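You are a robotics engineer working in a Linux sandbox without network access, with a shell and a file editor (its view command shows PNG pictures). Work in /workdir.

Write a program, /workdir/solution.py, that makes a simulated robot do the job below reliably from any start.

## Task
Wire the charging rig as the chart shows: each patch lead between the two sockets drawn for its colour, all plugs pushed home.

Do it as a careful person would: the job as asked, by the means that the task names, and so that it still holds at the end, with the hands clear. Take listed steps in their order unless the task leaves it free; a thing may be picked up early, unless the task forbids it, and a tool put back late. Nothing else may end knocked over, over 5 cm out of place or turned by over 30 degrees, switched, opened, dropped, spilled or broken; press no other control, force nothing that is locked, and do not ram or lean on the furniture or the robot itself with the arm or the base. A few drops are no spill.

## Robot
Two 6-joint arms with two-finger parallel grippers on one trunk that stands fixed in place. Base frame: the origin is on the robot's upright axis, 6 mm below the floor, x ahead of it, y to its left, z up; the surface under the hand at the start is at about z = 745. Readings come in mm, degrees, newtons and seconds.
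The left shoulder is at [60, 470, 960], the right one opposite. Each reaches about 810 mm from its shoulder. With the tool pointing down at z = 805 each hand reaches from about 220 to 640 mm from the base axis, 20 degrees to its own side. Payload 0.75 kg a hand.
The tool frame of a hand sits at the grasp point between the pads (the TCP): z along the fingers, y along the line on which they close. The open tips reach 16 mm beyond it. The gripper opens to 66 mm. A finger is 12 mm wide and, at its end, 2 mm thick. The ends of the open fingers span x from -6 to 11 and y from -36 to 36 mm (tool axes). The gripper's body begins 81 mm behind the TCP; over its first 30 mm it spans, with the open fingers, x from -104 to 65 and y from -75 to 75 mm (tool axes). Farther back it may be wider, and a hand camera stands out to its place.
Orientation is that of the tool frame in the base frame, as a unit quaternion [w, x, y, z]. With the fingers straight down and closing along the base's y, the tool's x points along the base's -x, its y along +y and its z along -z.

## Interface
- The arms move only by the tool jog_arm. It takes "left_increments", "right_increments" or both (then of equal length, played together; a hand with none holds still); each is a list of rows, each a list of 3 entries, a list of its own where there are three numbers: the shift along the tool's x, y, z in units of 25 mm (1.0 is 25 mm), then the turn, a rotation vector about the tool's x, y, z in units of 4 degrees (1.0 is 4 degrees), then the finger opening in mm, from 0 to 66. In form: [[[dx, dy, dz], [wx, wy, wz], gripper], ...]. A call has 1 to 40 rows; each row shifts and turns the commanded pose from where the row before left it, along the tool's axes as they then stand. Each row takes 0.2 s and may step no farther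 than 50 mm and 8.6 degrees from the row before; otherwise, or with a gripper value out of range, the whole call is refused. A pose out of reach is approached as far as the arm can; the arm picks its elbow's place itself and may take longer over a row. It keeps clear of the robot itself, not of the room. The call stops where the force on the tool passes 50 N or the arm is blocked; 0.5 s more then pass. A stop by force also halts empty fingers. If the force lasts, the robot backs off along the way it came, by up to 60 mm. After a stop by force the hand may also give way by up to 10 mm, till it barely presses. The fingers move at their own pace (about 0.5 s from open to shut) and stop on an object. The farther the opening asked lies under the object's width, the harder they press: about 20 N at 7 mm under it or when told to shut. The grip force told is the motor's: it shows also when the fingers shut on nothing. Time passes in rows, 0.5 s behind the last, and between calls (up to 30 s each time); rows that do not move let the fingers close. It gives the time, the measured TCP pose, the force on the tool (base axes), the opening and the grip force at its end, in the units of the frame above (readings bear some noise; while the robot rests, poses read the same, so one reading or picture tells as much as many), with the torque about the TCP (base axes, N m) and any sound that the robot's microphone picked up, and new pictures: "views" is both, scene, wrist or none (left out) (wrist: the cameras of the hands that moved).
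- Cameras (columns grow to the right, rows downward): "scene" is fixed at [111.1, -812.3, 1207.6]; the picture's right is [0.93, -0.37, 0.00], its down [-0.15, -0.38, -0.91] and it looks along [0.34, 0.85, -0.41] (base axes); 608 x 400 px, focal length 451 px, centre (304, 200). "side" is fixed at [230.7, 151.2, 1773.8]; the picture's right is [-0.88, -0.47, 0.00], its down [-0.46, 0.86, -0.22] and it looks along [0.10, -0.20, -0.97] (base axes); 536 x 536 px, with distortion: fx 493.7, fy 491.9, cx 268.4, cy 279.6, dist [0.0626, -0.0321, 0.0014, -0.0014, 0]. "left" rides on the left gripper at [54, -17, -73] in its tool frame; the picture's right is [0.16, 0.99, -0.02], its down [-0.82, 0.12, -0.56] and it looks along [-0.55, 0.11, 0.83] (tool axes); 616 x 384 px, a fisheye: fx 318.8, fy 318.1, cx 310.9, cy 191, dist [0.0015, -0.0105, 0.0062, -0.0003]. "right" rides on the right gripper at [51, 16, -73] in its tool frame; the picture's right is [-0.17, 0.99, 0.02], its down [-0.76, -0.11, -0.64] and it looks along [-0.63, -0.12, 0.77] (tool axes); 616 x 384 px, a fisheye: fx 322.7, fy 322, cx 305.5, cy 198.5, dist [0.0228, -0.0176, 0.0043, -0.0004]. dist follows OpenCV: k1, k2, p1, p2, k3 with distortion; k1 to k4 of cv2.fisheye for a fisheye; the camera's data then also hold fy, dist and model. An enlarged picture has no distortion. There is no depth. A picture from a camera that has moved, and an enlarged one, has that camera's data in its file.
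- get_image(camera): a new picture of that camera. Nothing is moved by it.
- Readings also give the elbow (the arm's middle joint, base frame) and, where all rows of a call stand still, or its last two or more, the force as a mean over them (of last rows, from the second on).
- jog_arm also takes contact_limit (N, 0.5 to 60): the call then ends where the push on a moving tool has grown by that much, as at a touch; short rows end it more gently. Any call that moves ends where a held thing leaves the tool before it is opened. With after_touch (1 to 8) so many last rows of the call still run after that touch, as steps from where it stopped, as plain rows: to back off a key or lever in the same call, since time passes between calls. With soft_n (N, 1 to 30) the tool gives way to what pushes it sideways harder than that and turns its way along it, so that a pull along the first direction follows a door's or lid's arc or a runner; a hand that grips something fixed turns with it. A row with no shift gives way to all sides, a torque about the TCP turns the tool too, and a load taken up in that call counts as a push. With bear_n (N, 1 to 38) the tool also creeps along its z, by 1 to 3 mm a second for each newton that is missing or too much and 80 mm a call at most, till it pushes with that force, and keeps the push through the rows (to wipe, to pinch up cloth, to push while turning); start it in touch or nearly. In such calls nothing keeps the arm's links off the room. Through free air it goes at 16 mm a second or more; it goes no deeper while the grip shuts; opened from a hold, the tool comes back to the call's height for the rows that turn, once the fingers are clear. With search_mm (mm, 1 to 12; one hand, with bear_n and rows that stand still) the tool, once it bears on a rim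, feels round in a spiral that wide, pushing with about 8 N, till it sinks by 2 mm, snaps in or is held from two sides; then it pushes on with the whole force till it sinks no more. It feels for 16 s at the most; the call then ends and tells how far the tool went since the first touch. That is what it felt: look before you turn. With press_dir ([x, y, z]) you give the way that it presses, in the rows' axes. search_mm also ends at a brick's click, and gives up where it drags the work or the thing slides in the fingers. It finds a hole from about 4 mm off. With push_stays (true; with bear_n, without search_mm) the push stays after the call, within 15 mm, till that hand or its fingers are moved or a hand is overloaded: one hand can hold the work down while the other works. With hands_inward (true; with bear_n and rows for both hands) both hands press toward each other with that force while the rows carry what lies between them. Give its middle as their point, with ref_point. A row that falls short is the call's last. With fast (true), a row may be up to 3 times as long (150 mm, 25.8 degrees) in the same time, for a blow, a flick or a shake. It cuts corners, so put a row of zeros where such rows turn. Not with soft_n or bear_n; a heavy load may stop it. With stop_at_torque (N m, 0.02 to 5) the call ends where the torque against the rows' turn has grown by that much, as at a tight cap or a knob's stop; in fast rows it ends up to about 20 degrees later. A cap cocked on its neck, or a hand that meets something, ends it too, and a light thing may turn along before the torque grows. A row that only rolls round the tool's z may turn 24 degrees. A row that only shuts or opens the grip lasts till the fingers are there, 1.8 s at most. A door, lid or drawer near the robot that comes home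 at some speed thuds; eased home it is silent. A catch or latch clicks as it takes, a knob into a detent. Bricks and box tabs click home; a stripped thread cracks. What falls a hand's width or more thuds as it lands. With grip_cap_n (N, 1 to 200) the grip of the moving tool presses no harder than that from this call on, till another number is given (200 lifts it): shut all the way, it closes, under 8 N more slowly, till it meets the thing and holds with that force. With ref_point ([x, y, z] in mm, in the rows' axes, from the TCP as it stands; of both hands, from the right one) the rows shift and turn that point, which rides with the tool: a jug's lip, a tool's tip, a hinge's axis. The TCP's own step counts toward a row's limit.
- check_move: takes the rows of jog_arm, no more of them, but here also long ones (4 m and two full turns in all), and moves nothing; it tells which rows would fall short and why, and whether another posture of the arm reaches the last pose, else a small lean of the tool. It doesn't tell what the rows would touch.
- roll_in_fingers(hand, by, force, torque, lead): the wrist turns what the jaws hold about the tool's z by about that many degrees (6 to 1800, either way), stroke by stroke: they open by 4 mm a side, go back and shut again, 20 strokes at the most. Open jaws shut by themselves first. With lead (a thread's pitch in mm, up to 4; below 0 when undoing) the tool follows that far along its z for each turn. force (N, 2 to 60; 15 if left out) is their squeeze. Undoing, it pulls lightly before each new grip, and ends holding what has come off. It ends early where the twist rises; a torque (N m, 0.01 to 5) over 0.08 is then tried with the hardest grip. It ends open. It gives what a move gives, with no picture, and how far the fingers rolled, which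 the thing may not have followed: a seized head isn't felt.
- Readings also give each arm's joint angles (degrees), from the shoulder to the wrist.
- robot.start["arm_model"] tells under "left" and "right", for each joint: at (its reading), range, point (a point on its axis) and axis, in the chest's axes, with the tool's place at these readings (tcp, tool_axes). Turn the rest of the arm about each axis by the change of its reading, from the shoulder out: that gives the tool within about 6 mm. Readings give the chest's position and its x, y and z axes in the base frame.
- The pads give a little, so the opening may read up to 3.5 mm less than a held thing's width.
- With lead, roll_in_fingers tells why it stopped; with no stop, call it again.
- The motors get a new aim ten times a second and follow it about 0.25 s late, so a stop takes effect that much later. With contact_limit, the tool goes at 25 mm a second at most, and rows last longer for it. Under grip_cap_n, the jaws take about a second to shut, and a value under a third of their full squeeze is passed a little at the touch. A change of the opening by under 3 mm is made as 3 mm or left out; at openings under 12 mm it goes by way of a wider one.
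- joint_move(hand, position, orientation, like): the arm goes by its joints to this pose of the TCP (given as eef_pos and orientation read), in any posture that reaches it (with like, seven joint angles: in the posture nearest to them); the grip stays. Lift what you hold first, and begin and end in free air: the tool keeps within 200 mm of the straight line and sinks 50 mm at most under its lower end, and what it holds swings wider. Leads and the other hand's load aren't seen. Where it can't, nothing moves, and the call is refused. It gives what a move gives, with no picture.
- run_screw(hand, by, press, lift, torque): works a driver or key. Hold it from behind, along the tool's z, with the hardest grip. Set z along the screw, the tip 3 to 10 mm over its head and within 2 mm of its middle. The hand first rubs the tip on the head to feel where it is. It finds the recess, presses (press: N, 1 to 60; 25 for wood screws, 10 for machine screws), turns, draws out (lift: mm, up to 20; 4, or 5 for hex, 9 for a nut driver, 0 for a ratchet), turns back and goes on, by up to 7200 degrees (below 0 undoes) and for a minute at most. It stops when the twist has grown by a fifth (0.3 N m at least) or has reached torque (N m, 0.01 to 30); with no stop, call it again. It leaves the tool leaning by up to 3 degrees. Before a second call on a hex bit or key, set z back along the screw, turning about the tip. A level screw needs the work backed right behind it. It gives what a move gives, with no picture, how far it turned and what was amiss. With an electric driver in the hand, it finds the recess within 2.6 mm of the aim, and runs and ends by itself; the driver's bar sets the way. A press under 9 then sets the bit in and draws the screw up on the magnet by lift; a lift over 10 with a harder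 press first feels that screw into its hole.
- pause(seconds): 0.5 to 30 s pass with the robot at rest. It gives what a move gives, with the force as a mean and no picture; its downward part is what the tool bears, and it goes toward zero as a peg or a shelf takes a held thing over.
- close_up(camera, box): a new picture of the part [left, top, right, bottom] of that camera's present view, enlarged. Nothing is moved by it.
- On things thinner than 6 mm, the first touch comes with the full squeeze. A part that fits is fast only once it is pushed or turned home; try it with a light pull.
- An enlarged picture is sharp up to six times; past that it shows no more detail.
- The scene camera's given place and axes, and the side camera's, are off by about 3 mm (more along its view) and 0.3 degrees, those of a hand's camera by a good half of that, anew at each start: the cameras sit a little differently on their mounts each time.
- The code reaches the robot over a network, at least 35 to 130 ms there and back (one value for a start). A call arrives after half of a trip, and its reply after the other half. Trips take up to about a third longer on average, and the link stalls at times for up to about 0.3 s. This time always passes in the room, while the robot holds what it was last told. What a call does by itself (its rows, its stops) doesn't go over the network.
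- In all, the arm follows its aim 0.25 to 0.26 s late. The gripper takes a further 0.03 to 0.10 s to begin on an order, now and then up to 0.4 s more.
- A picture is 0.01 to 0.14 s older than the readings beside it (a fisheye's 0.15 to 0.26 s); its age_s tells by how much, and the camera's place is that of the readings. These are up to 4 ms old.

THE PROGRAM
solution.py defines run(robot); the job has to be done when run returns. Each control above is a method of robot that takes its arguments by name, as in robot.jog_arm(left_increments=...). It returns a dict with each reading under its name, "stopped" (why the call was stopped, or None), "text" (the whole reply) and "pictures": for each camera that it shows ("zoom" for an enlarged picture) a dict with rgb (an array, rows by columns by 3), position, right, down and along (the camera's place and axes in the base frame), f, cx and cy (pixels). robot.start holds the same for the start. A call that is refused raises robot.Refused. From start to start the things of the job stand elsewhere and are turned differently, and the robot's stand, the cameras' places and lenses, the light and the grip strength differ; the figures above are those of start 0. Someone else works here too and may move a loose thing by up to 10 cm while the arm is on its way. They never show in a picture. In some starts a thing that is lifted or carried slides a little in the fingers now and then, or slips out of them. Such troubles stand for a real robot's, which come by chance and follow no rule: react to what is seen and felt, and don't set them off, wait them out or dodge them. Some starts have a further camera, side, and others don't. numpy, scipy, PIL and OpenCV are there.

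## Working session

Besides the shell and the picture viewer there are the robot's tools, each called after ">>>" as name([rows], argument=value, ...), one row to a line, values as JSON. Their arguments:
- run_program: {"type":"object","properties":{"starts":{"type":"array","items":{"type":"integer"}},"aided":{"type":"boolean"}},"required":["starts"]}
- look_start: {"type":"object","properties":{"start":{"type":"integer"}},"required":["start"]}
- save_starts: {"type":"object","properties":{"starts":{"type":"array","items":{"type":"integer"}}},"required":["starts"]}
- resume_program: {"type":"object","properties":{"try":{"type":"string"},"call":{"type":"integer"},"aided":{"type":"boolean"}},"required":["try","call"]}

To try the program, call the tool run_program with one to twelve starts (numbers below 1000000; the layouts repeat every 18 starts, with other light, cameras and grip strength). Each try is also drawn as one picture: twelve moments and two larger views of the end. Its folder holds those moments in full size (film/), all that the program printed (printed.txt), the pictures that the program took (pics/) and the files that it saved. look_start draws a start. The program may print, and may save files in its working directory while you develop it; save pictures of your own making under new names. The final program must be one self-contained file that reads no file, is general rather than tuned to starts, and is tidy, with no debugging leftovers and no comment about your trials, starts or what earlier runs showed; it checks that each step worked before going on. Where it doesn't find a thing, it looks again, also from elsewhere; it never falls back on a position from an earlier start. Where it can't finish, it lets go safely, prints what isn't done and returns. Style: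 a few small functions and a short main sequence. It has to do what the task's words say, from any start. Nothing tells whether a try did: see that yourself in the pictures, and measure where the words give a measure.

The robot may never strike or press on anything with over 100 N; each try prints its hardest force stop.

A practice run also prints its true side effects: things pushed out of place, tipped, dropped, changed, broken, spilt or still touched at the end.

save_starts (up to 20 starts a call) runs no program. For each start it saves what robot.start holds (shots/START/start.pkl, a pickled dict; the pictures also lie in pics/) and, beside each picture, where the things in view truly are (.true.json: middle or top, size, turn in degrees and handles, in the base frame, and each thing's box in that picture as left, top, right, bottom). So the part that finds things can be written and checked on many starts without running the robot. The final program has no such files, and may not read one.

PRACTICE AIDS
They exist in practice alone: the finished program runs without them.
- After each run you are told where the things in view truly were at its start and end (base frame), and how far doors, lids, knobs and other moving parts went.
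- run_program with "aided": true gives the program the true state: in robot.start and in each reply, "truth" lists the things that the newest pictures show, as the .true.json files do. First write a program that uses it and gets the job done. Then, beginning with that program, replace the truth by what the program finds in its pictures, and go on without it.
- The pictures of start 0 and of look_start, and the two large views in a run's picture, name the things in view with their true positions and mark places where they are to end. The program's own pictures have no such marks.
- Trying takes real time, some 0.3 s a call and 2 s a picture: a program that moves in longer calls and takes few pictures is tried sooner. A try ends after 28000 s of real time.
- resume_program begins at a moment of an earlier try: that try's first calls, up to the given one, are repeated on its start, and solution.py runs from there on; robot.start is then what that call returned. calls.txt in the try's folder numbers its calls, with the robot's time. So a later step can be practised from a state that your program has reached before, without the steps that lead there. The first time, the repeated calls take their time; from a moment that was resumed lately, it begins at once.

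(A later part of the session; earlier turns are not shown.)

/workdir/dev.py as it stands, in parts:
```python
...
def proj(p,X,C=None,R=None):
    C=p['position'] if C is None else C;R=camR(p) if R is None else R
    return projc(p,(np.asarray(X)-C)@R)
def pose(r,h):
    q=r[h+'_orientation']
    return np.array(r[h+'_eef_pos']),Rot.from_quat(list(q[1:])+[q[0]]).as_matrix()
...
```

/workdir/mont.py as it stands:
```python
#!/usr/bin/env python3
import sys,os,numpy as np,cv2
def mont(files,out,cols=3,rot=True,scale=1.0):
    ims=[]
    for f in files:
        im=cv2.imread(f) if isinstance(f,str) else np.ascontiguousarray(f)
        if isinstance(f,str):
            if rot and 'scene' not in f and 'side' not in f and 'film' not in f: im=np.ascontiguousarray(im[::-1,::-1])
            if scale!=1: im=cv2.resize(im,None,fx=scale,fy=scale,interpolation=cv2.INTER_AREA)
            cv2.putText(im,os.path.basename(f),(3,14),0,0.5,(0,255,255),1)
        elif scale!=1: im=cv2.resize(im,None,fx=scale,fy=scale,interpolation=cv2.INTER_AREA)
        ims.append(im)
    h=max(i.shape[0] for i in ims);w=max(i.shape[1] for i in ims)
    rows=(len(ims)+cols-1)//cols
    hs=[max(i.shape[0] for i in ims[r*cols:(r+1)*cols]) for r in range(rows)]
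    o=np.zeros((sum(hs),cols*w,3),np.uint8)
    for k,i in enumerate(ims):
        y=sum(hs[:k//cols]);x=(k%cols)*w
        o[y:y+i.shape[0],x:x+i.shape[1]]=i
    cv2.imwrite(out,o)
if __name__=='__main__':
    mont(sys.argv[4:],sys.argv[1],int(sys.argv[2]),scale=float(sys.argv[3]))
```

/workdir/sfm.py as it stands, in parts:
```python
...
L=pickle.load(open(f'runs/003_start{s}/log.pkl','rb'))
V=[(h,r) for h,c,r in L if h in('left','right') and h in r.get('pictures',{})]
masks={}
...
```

>>> run_program(starts=[0], aided=true)

```text
start 0: the program ran to its end; ended at 86 s after 50 calls; force stops 0; side effects: none; picture: runs/007_start0/film.png
truly, at the start (base frame, mm): red patch lead middle [380.0, 96.0, 749.0]; red patch plug middle [471.0, 149.0, 752.0], turned -73.0 degrees; red patch plug middle [480.0, 95.0, 752.0], turned -74.0 degrees; yellow patch lead middle [392.0, 309.0, 748.0]; yellow patch plug middle [497.0, 294.0, 752.0], turned -112.0 degrees; yellow patch plug middle [478.0, 246.0, 752.0], turned -112.0 degrees; purple patch lead middle [338.0, -138.0, 748.0]; purple patch plug middle [439.0, -121.0, 752.0], turned -95.0 degrees; purple patch plug middle [434.0, -173.0, 752.0], turned -95.0 degrees; black patch lead middle [360.0, 9.0, 749.0]; black patch plug middle [458.0, -29.0, 752.0], turned -124.0 degrees; black patch plug middle [430.0, -74.0, 752.0], turned -127.0 degrees; blue patch lead middle [280.0, -362.0, 749.0]; blue patch plug middle [378.0, -331.0, 752.0], turned -87.0 degrees; blue patch plug middle [379.0, -383.0, 752.0], turned -89.0 degrees; green patch lead middle [296.0, -291.0, 748.0]
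truly, at the end (base frame, mm): red patch lead middle [380.0, 96.0, 749.0]; red patch plug middle [471.0, 149.0, 752.0], turned -73.0 degrees; red patch plug middle [480.0, 95.0, 752.0], turned -74.0 degrees; yellow patch lead middle [392.0, 309.0, 748.0]; yellow patch plug middle [497.0, 294.0, 752.0], turned -112.0 degrees; yellow patch plug middle [478.0, 246.0, 752.0], turned -112.0 degrees; purple patch lead middle [338.0, -138.0, 748.0]; purple patch plug middle [439.0, -121.0, 752.0], turned -95.0 degrees; purple patch plug middle [434.0, -173.0, 752.0], turned -95.0 degrees; black patch lead middle [360.0, 9.0, 749.0]; black patch plug middle [458.0, -29.0, 752.0], turned -124.0 degrees; black patch plug middle [430.0, -74.0, 752.0], turned -127.0 degrees; blue patch lead middle [280.0, -362.0, 749.0]; blue patch plug middle [378.0, -331.0, 752.0], turned -87.0 degrees; blue patch plug middle [379.0, -383.0, 752.0], turned -89.0 degrees; green patch lead middle [296.0, -291.0, 748.0]
way 2.0 [0.56 1.65 1.38 1.71 0.59 0.45] [-15.5   1.5 -22.7] [1.0, -0.4, 1.5]
left dither 0.0 [0.14 0.51 0.01 0.47 0.17 0.12] [-2.5 -0.9 -4.8] [1.0, -1.2, -0.5]
left away -2.0 [-0.74 -1.12 -1.39 -0.84 -0.76 -0.88] [13.9 -0.9 18.8] [2.5, -2.1, -3.7]
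left dither -0.0 [-0.09 -0.08 -0.05  0.86 -0.08 -0.37] [-0.6 -1.3  0.5] [2.3, -2.1, 0.3]
left away 2.0 [0.72 2.33 0.68 2.03 0.7  0.29] [-14.7  -1.8 -25. ] [0.8, -0.4, 2.7]
left dither 0.0 [-0.01  1.06  0.08  0.53  0.1   0.01] [-2.7  0.7 -9.9] [-0.1, -0.8, -2.3]
left away -2.0 [-1.07 -1.45 -0.78 -0.57 -0.97 -1.31] [13.   2.4 18.1] [0.2, -1.2, -3.3]
left dither -0.0 [-0.06 -0.15 -0.26  0.45  0.06 -0.04] [ 0.7 -1.2  2.4] [1.3, -1.7, 0.8]
left away 3.0 [1.15 3.87 1.14 2.77 1.29 0.96] [-24.   -0.7 -40.8] [1.2, -0.4, 1.4]
left ramp 0.0 [0.3  1.5  0.66 0.52 0.13 0.2 ] [ -7.5   1.2 -16.7] [-0.2, -1.0, -3.5]
left away -3.0 [-1.15 -2.71 -1.47 -1.45 -1.43 -0.79] [19.8  0.3 34.3] [0.3, -1.4, -3.1]
left ramp -0.0 [-0.22 -0.63 -0.4   0.32 -0.35 -0.01] [ 3.7 -1.8  7.7] [1.9, -0.1, 1.9]
left away 3.0 [1.35 3.84 0.96 2.36 1.87 1.33] [-24.6  -0.6 -39.7] [0.8, 0.2, 1.7]
left ramp 0.0 [0.12 1.56 0.54 0.57 0.16 0.09] [ -6.3   2.1 -16.6] [-1.1, -0.5, -2.9]
left away -3.0 [-1.71 -2.9  -0.87 -1.14 -2.11 -1.74] [20.9  4.1 32.9] [0.3, 0.1, -3.6]
left ramp -0.0 [-0.33 -0.74 -0.15  0.69 -0.26 -0.35] [ 2.4 -0.6  7. ] [-1.6, 1.2, 1.4]
left away 3.0 [1.05 3.61 1.8  2.69 0.88 0.99] [-25.3   1.3 -41.7] [0.5, -0.5, 2.1]
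left ramp 0.0 [ 0.11  1.45  0.6   0.92  0.09 -0.25] [ -6.9   1.5 -16.2] [0.0, -1.1, -5.0]
left away -3.0 [-1.69 -2.86 -1.4  -1.3  -1.41 -1.9 ] [21.8  4.3 35.1] [1.7, -0.1, -3.3]
left ramp -0.0 [-0.05 -0.5  -0.78  0.23 -0.16  0.04] [ 4.2 -3.6  8.6] [0.7, 0.3, 2.6]
every row is in reach
left hand would fall short: row 1 (row 1: the arm is stretched; short by 316.0 mm and 0.0 degrees; no clear posture reaches the last pose from here)
513 [510.1  97.7 809.4] [-0.24  0.73 -0.48 -0.45  0.04  0.25] [-13.4, 11.0, 2.9] [-0.34, -0.43, -0.17] [-372.3  -108.1  -224.41 -118.27 -112.56    0.02]
516 [510.2  96.8 809.1] [-0.46  0.74 -0.46 -0.74 -0.47  0.61] [-19.3, 15.0, 3.6] [-0.6, -0.83, -0.39] [-373.2  -108.33 -223.25 -119.29 -114.08    0.02]
519 [510.1  96.1 809.2] [-0.73  1.05 -1.01 -0.68 -0.42  0.62] [-25.3, 19.2, 6.1] [-0.85, -1.16, -0.56] [-373.9  -108.17 -222.51 -119.74 -114.36    0.02]
522 [510.4  95.3 809.3] [-0.92  1.   -0.77 -1.02 -1.22  1.19] [-32.3, 22.2, 8.8] [-1.16, -1.55, -0.74] [-374.7  -108.15 -220.86 -121.06 -116.19    0.02]
```

```bash
cd /workdir && python3 mont.py tmp/m.png 3 1 $(ls runs/007_start0/pics/*zoom.png) $(ls runs/007_start0/pics/*left.png | tail -n +2 | sed -n '1,3p;4p;7p')
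```

```text
(no output)
```

View /workdir/tmp/m.png

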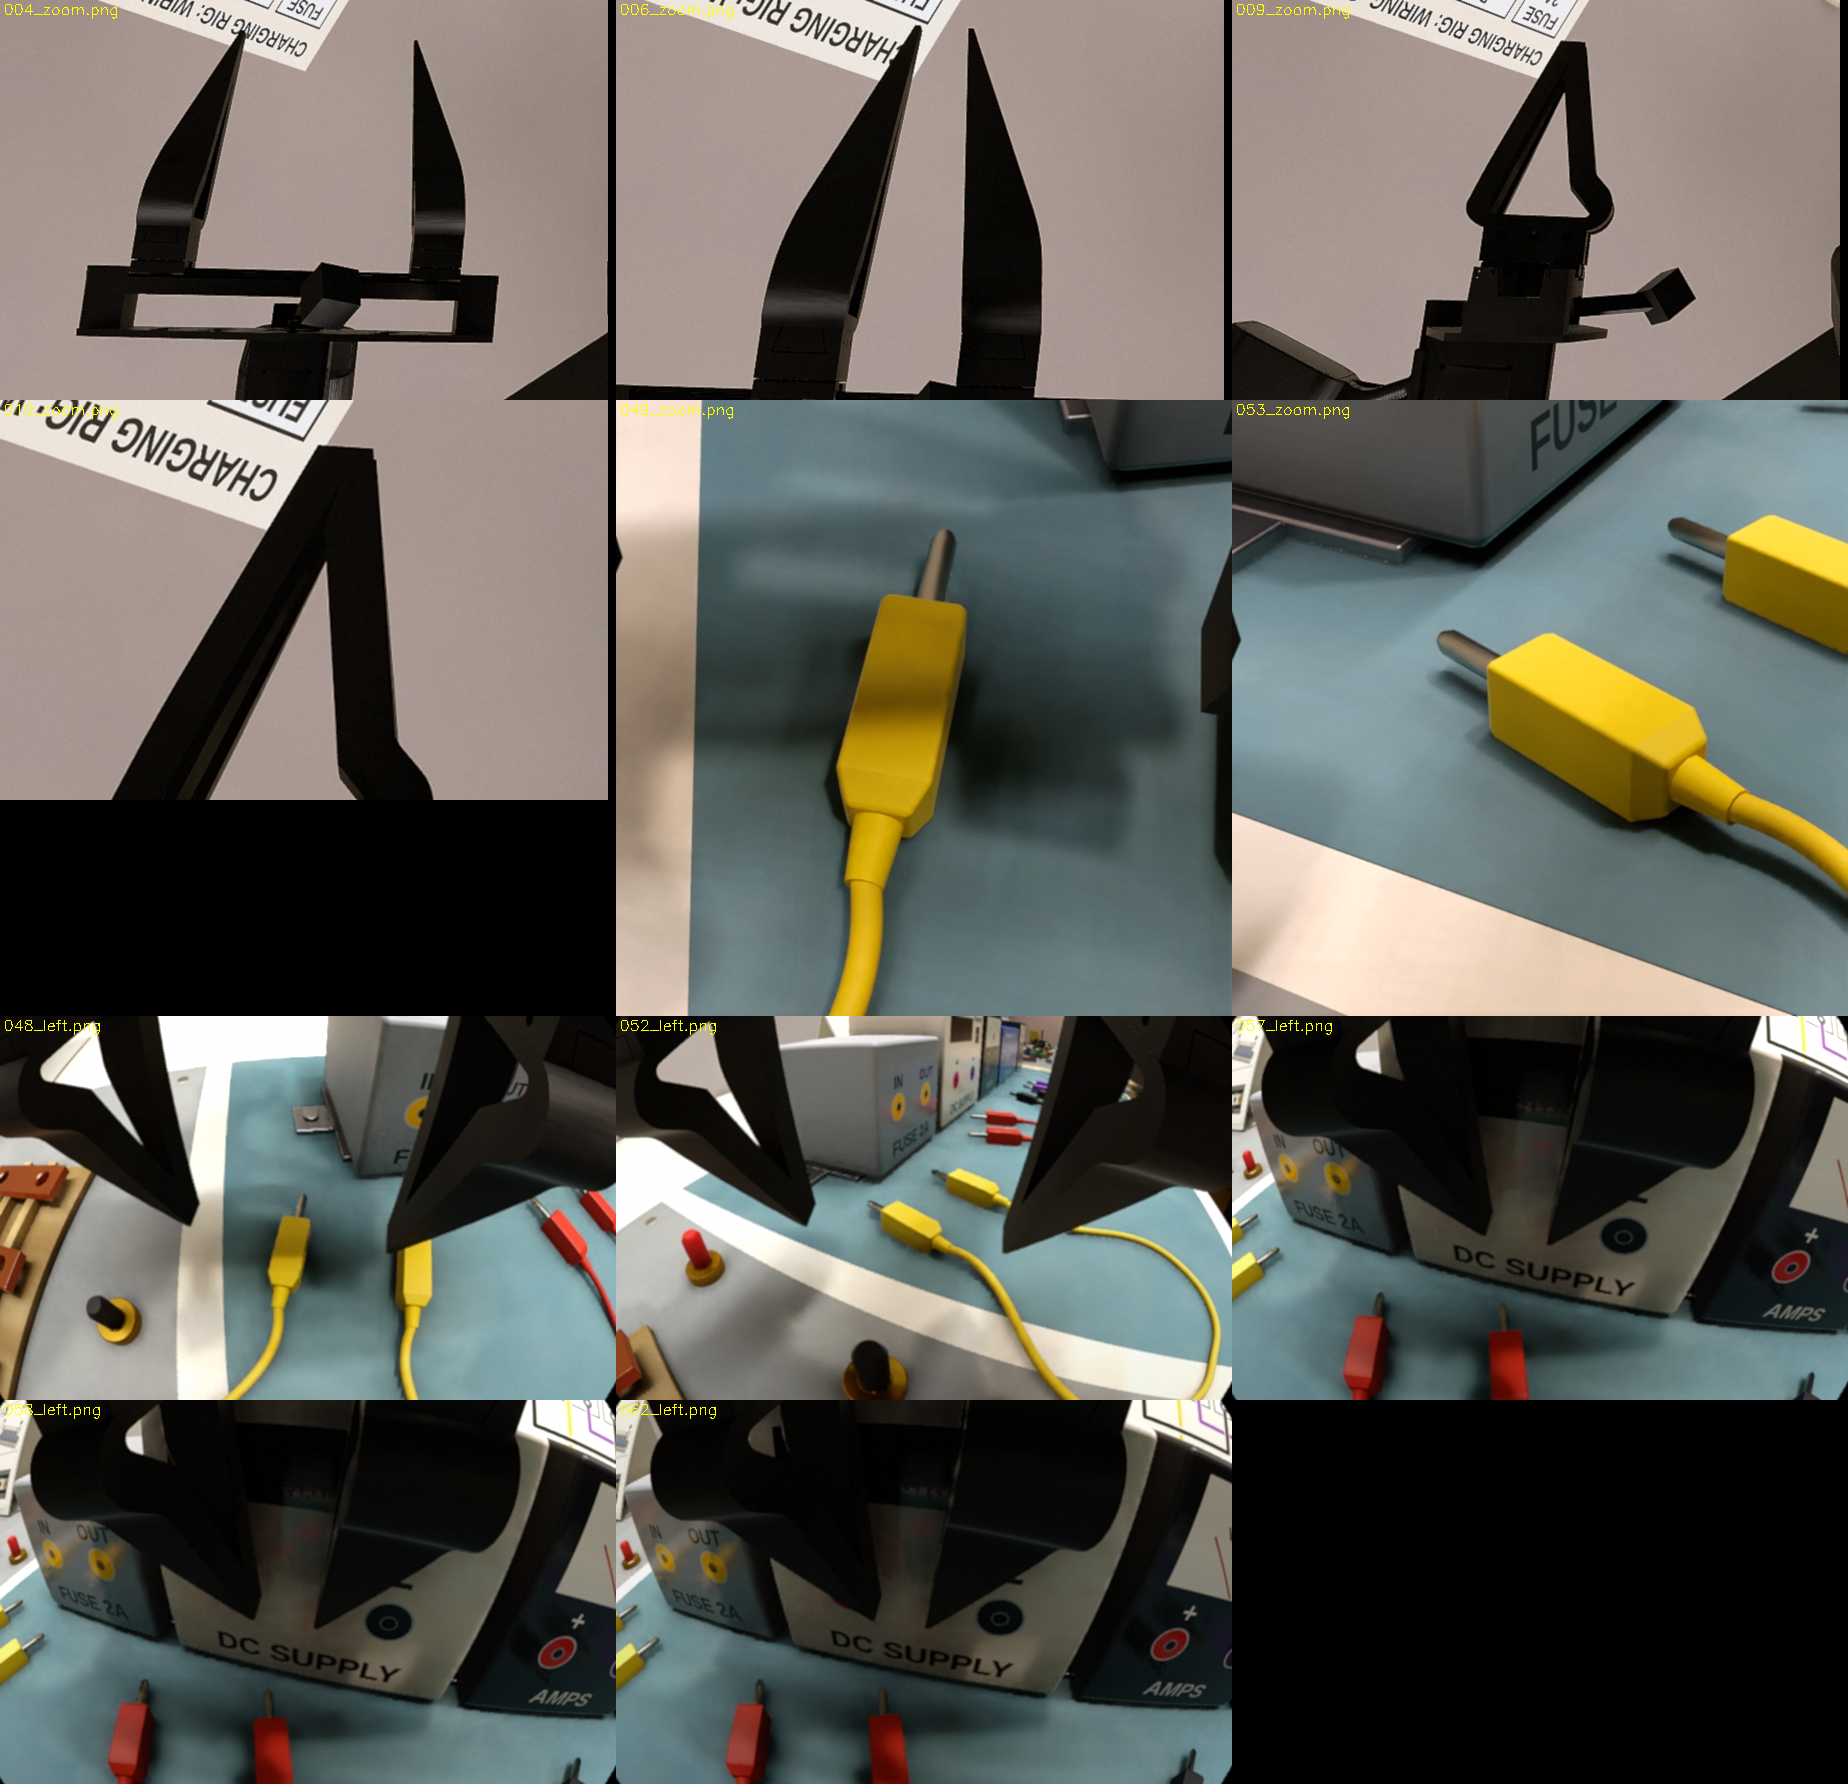

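```bash
cd /workdir && cat > fing.py <<'EOF'
from dev import *
from mont import mont
L=pickle.load(open('runs/007_start0/log.pkl','rb'))
ims=[]
last=None
for h,c,r in L[:11]:
    if h=='right': last=r
    if h=='zoom':
        p=r['pictures']['zoom'];P,M=pose(last,'right');v=M.T@(P-p['position']);print(v/np.linalg.norm(v),last['right_opening'])
        ax=1 if abs(v[0])>abs(v[1]) else 0
        a,z=np.meshgrid(np.arange(-90,90,.2),np.arange(-130,30,.2));X=P+a[...,None]*M[:,ax]+z[...,None]*M[:,2]
        im=cv2.remap((np.sqrt(p['rgb']/255)*255).astype(np.uint8)[...,::-1],proj(p,X).astype(np.float32),None,1)
        for t in range(-90,90,10): cv2.line(im,((t+90)*5,0),((t+90)*5,800),(0,200,0) if t else (0,0,255));cv2.putText(im,str(t),((t+90)*5,12),0,.4,(255,255,255))
        for t in range(-130,30,10): cv2.line(im,(0,(t+130)*5),(900,(t+130)*5),(0,200,0) if t else (0,0,255));cv2.putText(im,str(t),(0,(t+130)*5),0,.4,(255,255,255))
        ims.append(im)
mont(ims,'tmp/m.png',2)
EOF
python3 fing.py
```

```text
[-1.    0.    0.09] 66.0
[-1.    0.    0.09] 12.0
[-0.01  1.    0.09] 12.0
[-0.01  1.    0.09] 12.0
```

View /workdir/tmp/m.png

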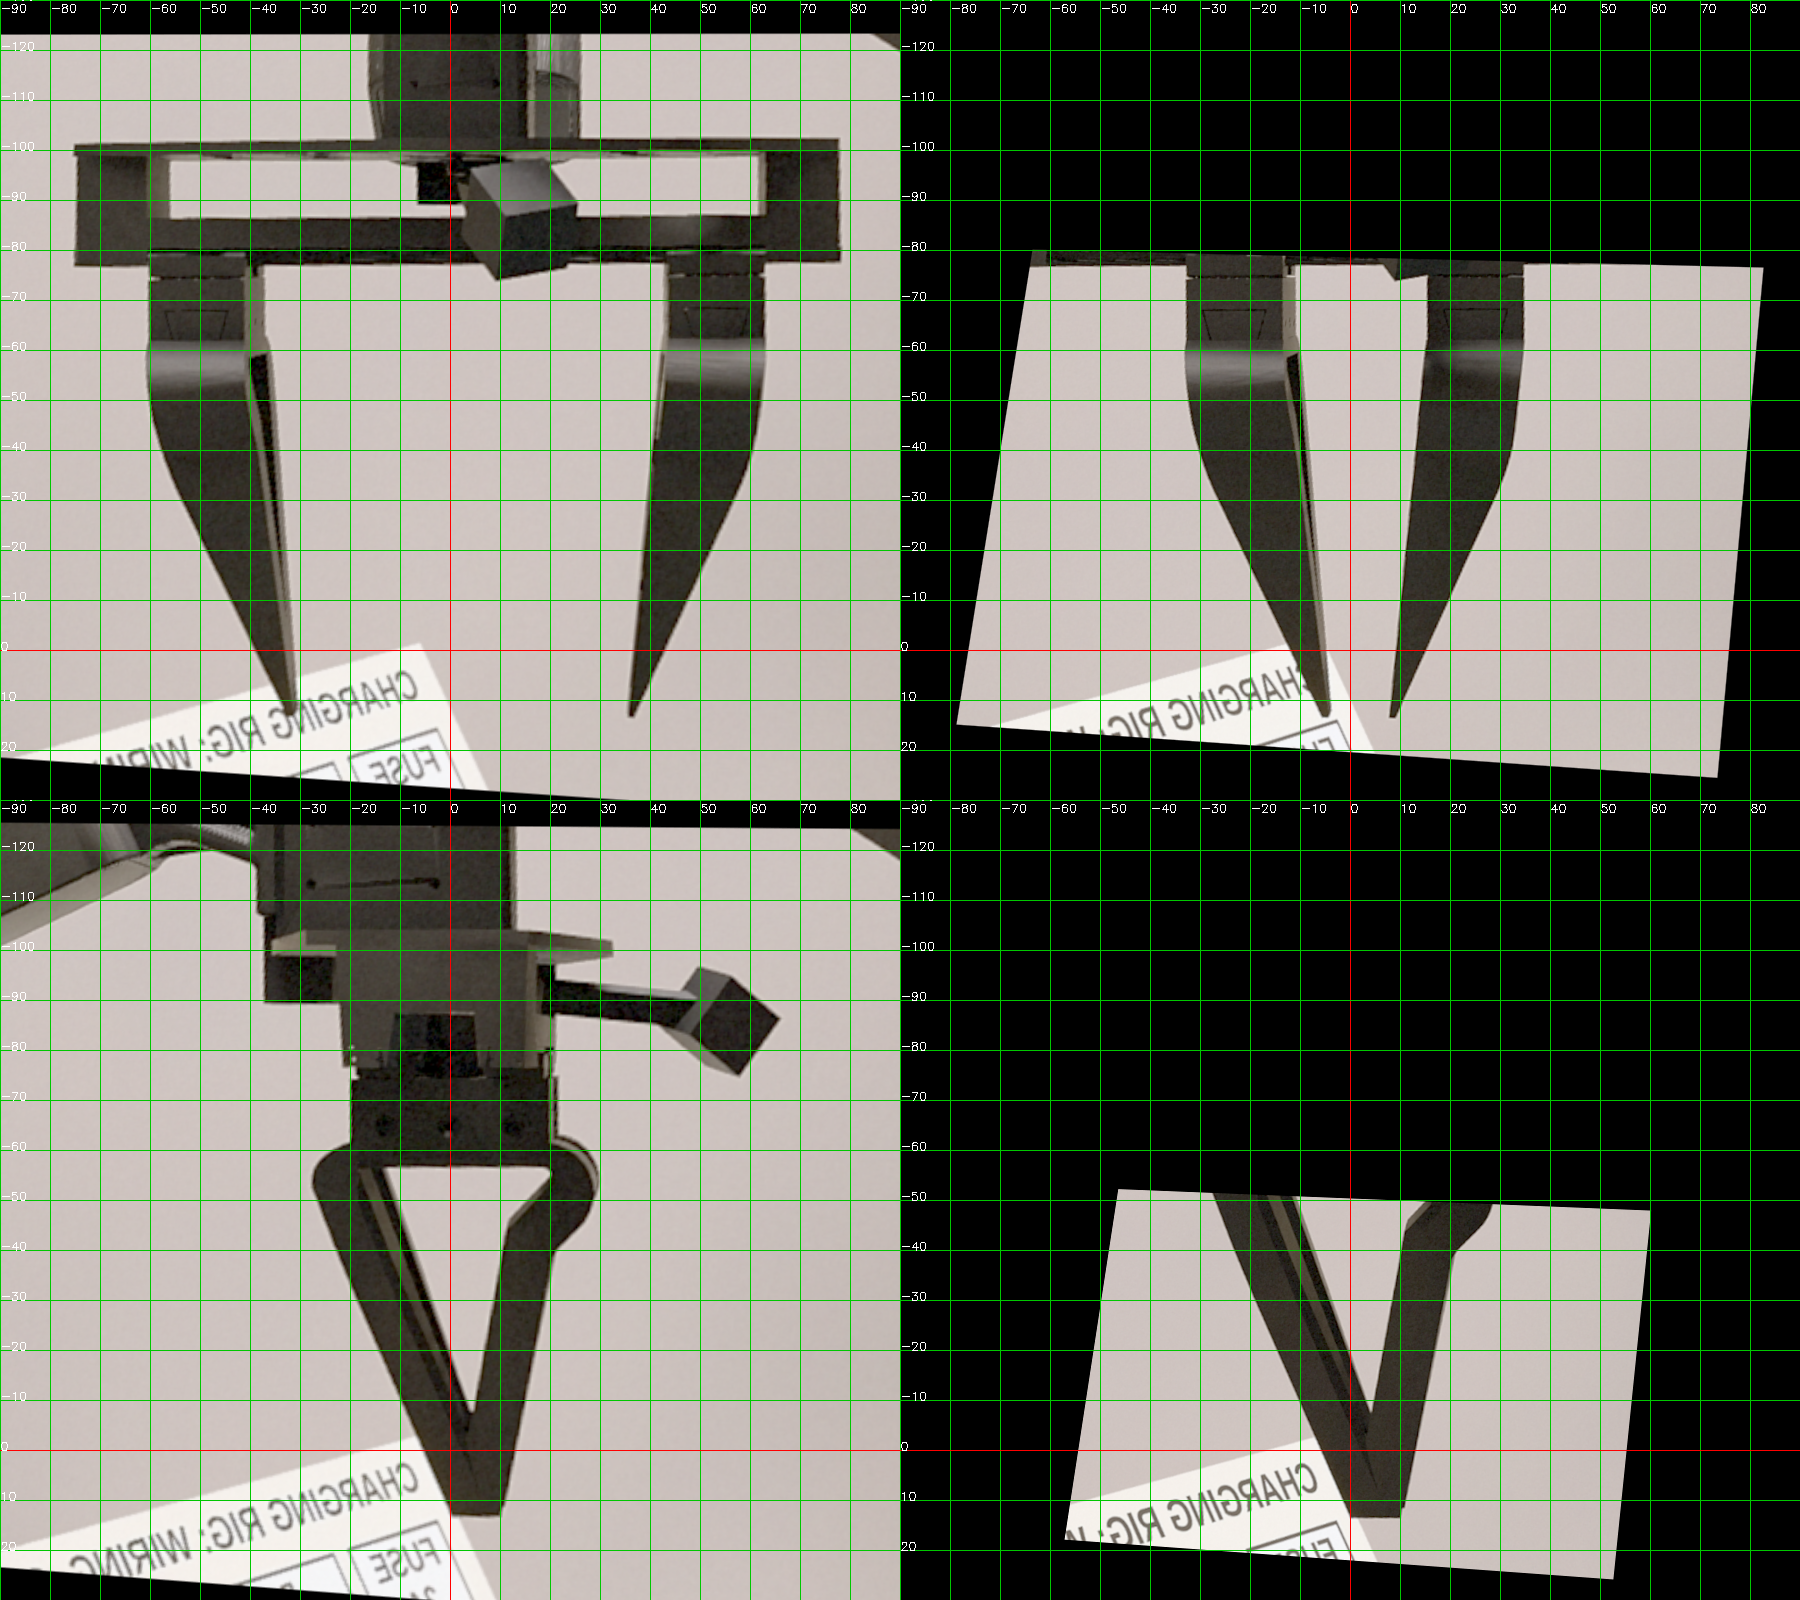

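```bash
cd /workdir; ls -la; cat dev.py; cat mont.py; cat solution.py
```

```text
total 64
drwxr-xr-x  7 agent agent 4096 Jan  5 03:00 .
drwxr-xr-x 22 root  root  4096 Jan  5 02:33 ..
-rw-r--r--  1 agent agent 3004 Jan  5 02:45 dev.py
-rw-r--r--  1 agent agent  943 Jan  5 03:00 fing.py
-rw-r--r--  1 agent agent 1683 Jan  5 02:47 fit1.py
-rw-r--r--  1 agent agent 1144 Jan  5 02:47 geo.py
-rw-r--r--  1 agent agent 1103 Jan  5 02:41 mont.py
drwxr-xr-x  2 agent agent 4096 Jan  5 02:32 pics
drwxr-xr-x  9 agent agent 4096 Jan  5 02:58 runs
-rw-r--r--  1 agent agent 4135 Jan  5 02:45 sfm.py
drwxr-xr-x 36 agent agent 4096 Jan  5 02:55 shots
-rw-r--r--  1 agent agent 6354 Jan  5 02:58 solution.py
drwxr-xr-x  3 agent agent 4096 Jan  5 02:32 start0
drwxr-xr-x  2 agent agent 4096 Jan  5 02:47 tmp
import numpy as np,pickle,cv2,json,glob
from scipy.spatial.transform import Rotation as Rot
from scipy.optimize import least_squares
np.set_printoptions(precision=2,suppress=True,linewidth=200)
def camR(p): 
    M=np.array([p['right'],p['down'],p['along']],float).T
    U,_,V=np.linalg.svd(M);return U@V
def projc(p,X):
    X=np.asarray(X,float)
    f=p['f'];fy=p.get('fy',f)
    if p.get('model')=='fisheye':
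        r=np.hypot(X[...,0],X[...,1]);th=np.arctan2(r,X[...,2]);k=p['dist']
        td=th*(1+k[0]*th**2+k[1]*th**4+k[2]*th**6+k[3]*th**8)
        s=td/np.maximum(r,1e-9);x=X[...,0]*s;y=X[...,1]*s
    else:
        x=X[...,0]/X[...,2];y=X[...,1]/X[...,2]
        if p.get('model')=='radial':
            k1,k2,p1,p2,k3=p['dist'];r2=x*x+y*y;s=1+k1*r2+k2*r2**2+k3*r2**3
            x,y=x*s+2*p1*x*y+p2*(r2+2*x*x),y*s+p1*(r2+2*y*y)+2*p2*x*y
    return np.stack([p['cx']+f*x,p['cy']+fy*y],-1)
def proj(p,X,C=None,R=None):
    C=p['position'] if C is None else C;R=camR(p) if R is None else R
    return projc(p,(np.asarray(X)-C)@R)
def pose(r,h):
    q=r[h+'_orientation']
    return np.array(r[h+'_eef_pos']),Rot.from_quat(list(q[1:])+[q[0]]).as_matrix()
def corners(t):
    a=np.radians(t['yaw']+90);d=np.array([np.cos(a),np.sin(a),0]);n=np.array([-d[1],d[0],0]);z=np.array([0,0,1.])
    s=np.array(t['size'])/2
    return np.array([t['centre']+i*s[2]*d+j*s[0]*n+k*s[1]*z for i in(-1,1) for j in(-1,1) for k in(-1,1)])
def rays(p,uv):
    uv=np.asarray(uv,float);x=(uv[...,0]-p['cx'])/p['f'];y=(uv[...,1]-p['cy'])/p.get('fy',p['f'])
    if p.get('model')=='fisheye':
        td=np.hypot(x,y);th=td.copy();k=p['dist']
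        for _ in range(8): th=td/(1+k[0]*th**2+k[1]*th**4+k[2]*th**6+k[3]*th**8)
        s=np.sin(th)/np.maximum(td,1e-9);return np.stack([x*s,y*s,np.cos(th)],-1)
    if p.get('model')=='radial':
        u=cv2.undistortPoints(np.stack([x,y],-1).reshape(-1,1,2),np.eye(3),np.array(p['dist'])).reshape(uv.shape);x,y=u[...,0],u[...,1]
    d=np.stack([x,y,np.ones_like(x)],-1);return d/np.linalg.norm(d,axis=-1,keepdims=True)
class Kin:
    def __init__(s,start,h):
        m=start['arm_model'][h];k=[0,1,3,4,5,6]
        s.at=np.radians(np.array(m['at'])[k]);s.ax=np.array(m['axis'])[k];s.ax/=np.linalg.norm(s.ax,axis=1)[:,None]
        s.pt=np.array(m['point'])[k]+[0,0,960];s.tcp=np.array(m['tcp'])+[0,0,960]
        U,_,V=np.linalg.svd(np.array(m['tool_axes']).T);s.R=U@V
    def fk(s,q):
        R=np.eye(3);t=np.zeros(3);A=[];P=[]
        for a,p,d in zip(s.ax,s.pt,q-s.at):
            A.append(R@a);P.append(R@p+t)
            r=Rot.from_rotvec(a*d).as_matrix();t=t+R@(p-r@p);R=R@r
        x=R@s.tcp+t;A=np.array(A)
        return x,R@s.R,np.vstack([np.cross(A,x-np.array(P)).T,A.T])
    def ik(s,x,R,q):
        q=q.copy()
        for _ in range(30):
            x0,R0,J=s.fk(q);q+=np.linalg.lstsq(J,np.r_[x-x0,Rot.from_matrix(R@R0.T).as_rotvec()],rcond=None)[0].clip(-.3,.3)
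        return q
def joints(r,h): return np.radians(np.array(r[h+'_joint angles'])[[0,1,3,4,5,6]])
#!/usr/bin/env python3
import sys,os,numpy as np,cv2
def mont(files,out,cols=3,rot=True,scale=1.0):
    ims=[]
    for f in files:
        im=cv2.imread(f) if isinstance(f,str) else np.ascontiguousarray(f)
        if isinstance(f,str):
            if rot and 'scene' not in f and 'side' not in f and 'film' not in f: im=np.ascontiguousarray(im[::-1,::-1])
            if scale!=1: im=cv2.resize(im,None,fx=scale,fy=scale,interpolation=cv2.INTER_AREA)
            cv2.putText(im,os.path.basename(f),(3,14),0,0.5,(0,255,255),1)
        elif scale!=1: im=cv2.resize(im,None,fx=scale,fy=scale,interpolation=cv2.INTER_AREA)
        ims.append(im)
    h=max(i.shape[0] for i in ims);w=max(i.shape[1] for i in ims)
    rows=(len(ims)+cols-1)//cols
    hs=[max(i.shape[0] for i in ims[r*cols:(r+1)*cols]) for r in range(rows)]
    o=np.zeros((sum(hs),cols*w,3),np.uint8)
    for k,i in enumerate(ims):
        y=sum(hs[:k//cols]);x=(k%cols)*w
        o[y:y+i.shape[0],x:x+i.shape[1]]=i
    cv2.imwrite(out,o)
if __name__=='__main__':
    mont(sys.argv[4:],sys.argv[1],int(sys.argv[2]),scale=float(sys.argv[3]))
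import numpy as np,pickle,cv2,json,glob
from scipy.spatial.transform import Rotation as Rot
from scipy.optimize import least_squares
np.set_printoptions(precision=2,suppress=True,linewidth=200)
def camR(p): 
    M=np.array([p['right'],p['down'],p['along']],float).T
    U,_,V=np.linalg.svd(M);return U@V
def projc(p,X):
    X=np.asarray(X,float)
    f=p['f'];fy=p.get('fy',f)
    if p.get('model')=='fisheye':
        r=np.hypot(X[...,0],X[...,1]);th=np.arctan2(r,X[...,2]);k=p['dist']
        td=th*(1+k[0]*th**2+k[1]*th**4+k[2]*th**6+k[3]*th**8)
        s=td/np.maximum(r,1e-9);x=X[...,0]*s;y=X[...,1]*s
    else:
        x=X[...,0]/X[...,2];y=X[...,1]/X[...,2]
        if p.get('model')=='radial':
            k1,k2,p1,p2,k3=p['dist'];r2=x*x+y*y;s=1+k1*r2+k2*r2**2+k3*r2**3
            x,y=x*s+2*p1*x*y+p2*(r2+2*x*x),y*s+p1*(r2+2*y*y)+2*p2*x*y
    return np.stack([p['cx']+f*x,p['cy']+fy*y],-1)
def proj(p,X,C=None,R=None):
    C=p['position'] if C is None else C;R=camR(p) if R is None else R
    return projc(p,(np.asarray(X)-C)@R)
def pose(r,h):
    q=r[h+'_orientation']
    return np.array(r[h+'_eef_pos']),Rot.from_quat(list(q[1:])+[q[0]]).as_matrix()
def corners(t):
    a=np.radians(t['yaw']+90);d=np.array([np.cos(a),np.sin(a),0]);n=np.array([-d[1],d[0],0]);z=np.array([0,0,1.])
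    s=np.array(t['size'])/2
    return np.array([t['centre']+i*s[2]*d+j*s[0]*n+k*s[1]*z for i in(-1,1) for j in(-1,1) for k in(-1,1)])
def rays(p,uv):
    uv=np.asarray(uv,float);x=(uv[...,0]-p['cx'])/p['f'];y=(uv[...,1]-p['cy'])/p.get('fy',p['f'])
    if p.get('model')=='fisheye':
        td=np.hypot(x,y);th=td.copy();k=p['dist']
        for _ in range(8): th=td/(1+k[0]*th**2+k[1]*th**4+k[2]*th**6+k[3]*th**8)
        s=np.sin(th)/np.maximum(td,1e-9);return np.stack([x*s,y*s,np.cos(th)],-1)
    if p.get('model')=='radial':
        u=cv2.undistortPoints(np.stack([x,y],-1).reshape(-1,1,2),np.eye(3),np.array(p['dist'])).reshape(uv.shape);x,y=u[...,0],u[...,1]
    d=np.stack([x,y,np.ones_like(x)],-1);return d/np.linalg.norm(d,axis=-1,keepdims=True)
class Kin:
    def __init__(s,start,h):
        m=start['arm_model'][h];k=[0,1,3,4,5,6]
        s.at=np.radians(np.array(m['at'])[k]);s.ax=np.array(m['axis'])[k];s.ax/=np.linalg.norm(s.ax,axis=1)[:,None]
        s.pt=np.array(m['point'])[k]+[0,0,960];s.tcp=np.array(m['tcp'])+[0,0,960]
        U,_,V=np.linalg.svd(np.array(m['tool_axes']).T);s.R=U@V
    def fk(s,q):
        R=np.eye(3);t=np.zeros(3);A=[];P=[]
        for a,p,d in zip(s.ax,s.pt,q-s.at):
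            A.append(R@a);P.append(R@p+t)
            r=Rot.from_rotvec(a*d).as_matrix();t=t+R@(p-r@p);R=R@r
        x=R@s.tcp+t;A=np.array(A)
        return x,R@s.R,np.vstack([np.cross(A,x-np.array(P)).T,A.T])
    def ik(s,x,R,q):
        q=q.copy()
        for _ in range(30):
            x0,R0,J=s.fk(q);q+=np.linalg.lstsq(J,np.r_[x-x0,Rot.from_matrix(R@R0.T).as_rotvec()],rcond=None)[0].clip(-.3,.3)
        return q
def joints(r,h): return np.radians(np.array(r[h+'_joint angles'])[[0,1,3,4,5,6]])
DOWN=np.diag([-1.,1,-1])
def ori(yaw,tilt,roll=0):
    return Rot.from_euler('ZXY',[yaw,roll,-tilt],degrees=True).as_matrix()@DOWN
def run(robot):
    log=[('start',None,robot.start)]
    cmd={h:pose(robot.start,h) for h in ('left','right')}
    K={h:Kin(robot.start,h) for h in cmd}
    def play(h,poses,g=66,tag='',**kw):
        rows=[]
        for p,R in poses:
            p0,R0=cmd[h]
            rows.append([list(R0.T@(p-p0)/25),list(np.degrees(Rot.from_matrix(R0.T@R).as_rotvec())/4),g]);cmd[h]=(p,R)
        r=robot.jog_arm(**{h+'_increments':rows},**kw)
        if r['stopped'] or 'out of reach' in r['text']: print(r['text']); cmd[h]=pose(r,h)
        r['tag']=tag;log.append((h,cmd[h],r));return r
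    def go(h,p,R,g=66,step=30,**kw):
        p=np.array(p,float);p0,R0=cmd[h]
        rv=Rot.from_matrix(R0.T@R).as_rotvec()
        n=int(max(1,np.ceil(np.linalg.norm(p-p0)/step),np.ceil(np.degrees(np.linalg.norm(rv))/6)))
        return play(h,[(p0+(p-p0)*i/n,R0@Rot.from_rotvec(rv*i/n).as_matrix()) for i in list(range(1,n+1))+[n,n]],g,**kw)
    def zoom(c,X,rad,p=None):
        p=p or robot.start['pictures'][c];u=proj(p,X);w=rad*p['f']/np.linalg.norm(X-p['position'])
        log.append(('zoom',None,robot.close_up(camera=c,box=[max(0,int(v)) for v in (u[0]-w,u[1]-w,u[0]+w,u[1]+w)])))
    h='right'
    sc=robot.start['pictures']['scene']['position']
    go('left',[350,400,1000],ori(0,10))
    p=np.array([520,-300,1080.]);d=p+[0,0,60]-sc;az=np.degrees(np.arctan2(d[1],d[0]));el=np.degrees(np.arcsin(-d[2]/np.linalg.norm(d)))
    go(h,p,ori(az,-el));zoom('scene',p+[0,0,65],100)
    go(h,p,ori(az,-el),g=12);zoom('scene',p+[0,0,30],55)
    go(h,p,ori(az-90,0,-el),g=12);zoom('scene',p+[0,0,70],110);zoom('scene',p+[0,0,15],40)
    go(h,[350,-400,1000],ori(0,10))
    for h,p in (('left',[470,200,880]),):
        r=go(h,p,ori(0,20))
        q0=K[h].ik(*cmd[h],joints(r,h))
        def jq(ds,tag):
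            r=play(h,[K[h].fk(q0+np.radians(d)*np.array([.5,1.5,.7,.7,.5,.5]))[:2] for d in ds],tag=tag)
            q=K[h].ik(*pose(r,h),q0)
            print(h,tag,np.round(ds[-1],2),np.degrees(q-q0),pose(r,h)[0]-p,r[h+'_ft_force'])
        for k in range(6):
            s=(-1)**k
            jq([s*2.],'away')
            jq([s*a*(-1)**i for i,a in enumerate(np.linspace(1.0,0,15))],'dither')
        for k in range(6):
            s=(-1)**k
            jq([s*1.5,s*3.],'away')
            jq(list(s*np.linspace(3,0,8)),'ramp')
        print(robot.check_move(**{h+'_increments':[[[0,0,0],[0,0,0],66]]})['text'])
        print(robot.check_move(**{h+'_increments':[[[-20,0,0],[0,0,0],66]]})['text'])
    h='left'
    for p,R in (([490,300,790],ori(-22,0)),([475,335,790],ori(-80,20))):
        r=go(h,np.add(p,[0,0,80]),R);r=go(h,p,R,views='wrist');zoom(h,np.array([497,294,752.]),38,r['pictures'][h])
    go(h,[440,300,880],ori(0,20),g=0)
    go(h,[480,100,830],ori(0,20),g=0)
    go(h,[510,100,805],ori(0,20),g=20,views='wrist')
    for x in range(513,600,3):
        r=go(h,[x,100,805],ori(0,20),g=20,views='wrist',tag='push')
        q=K[h].ik(*pose(r,h),joints(r,h));qc=K[h].ik(*cmd[h],q)
        print(x,pose(r,h)[0],np.degrees(qc-q),r[h+'_ft_force'],r[h+'_ft_torque'],K[h].fk(q)[2][0])
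        if r[h+'_ft_force'][0]<-28 or r['stopped']: break
    go(h,[480,100,805],ori(0,20),g=20)
    pickle.dump(log,open('log.pkl','wb'))
```

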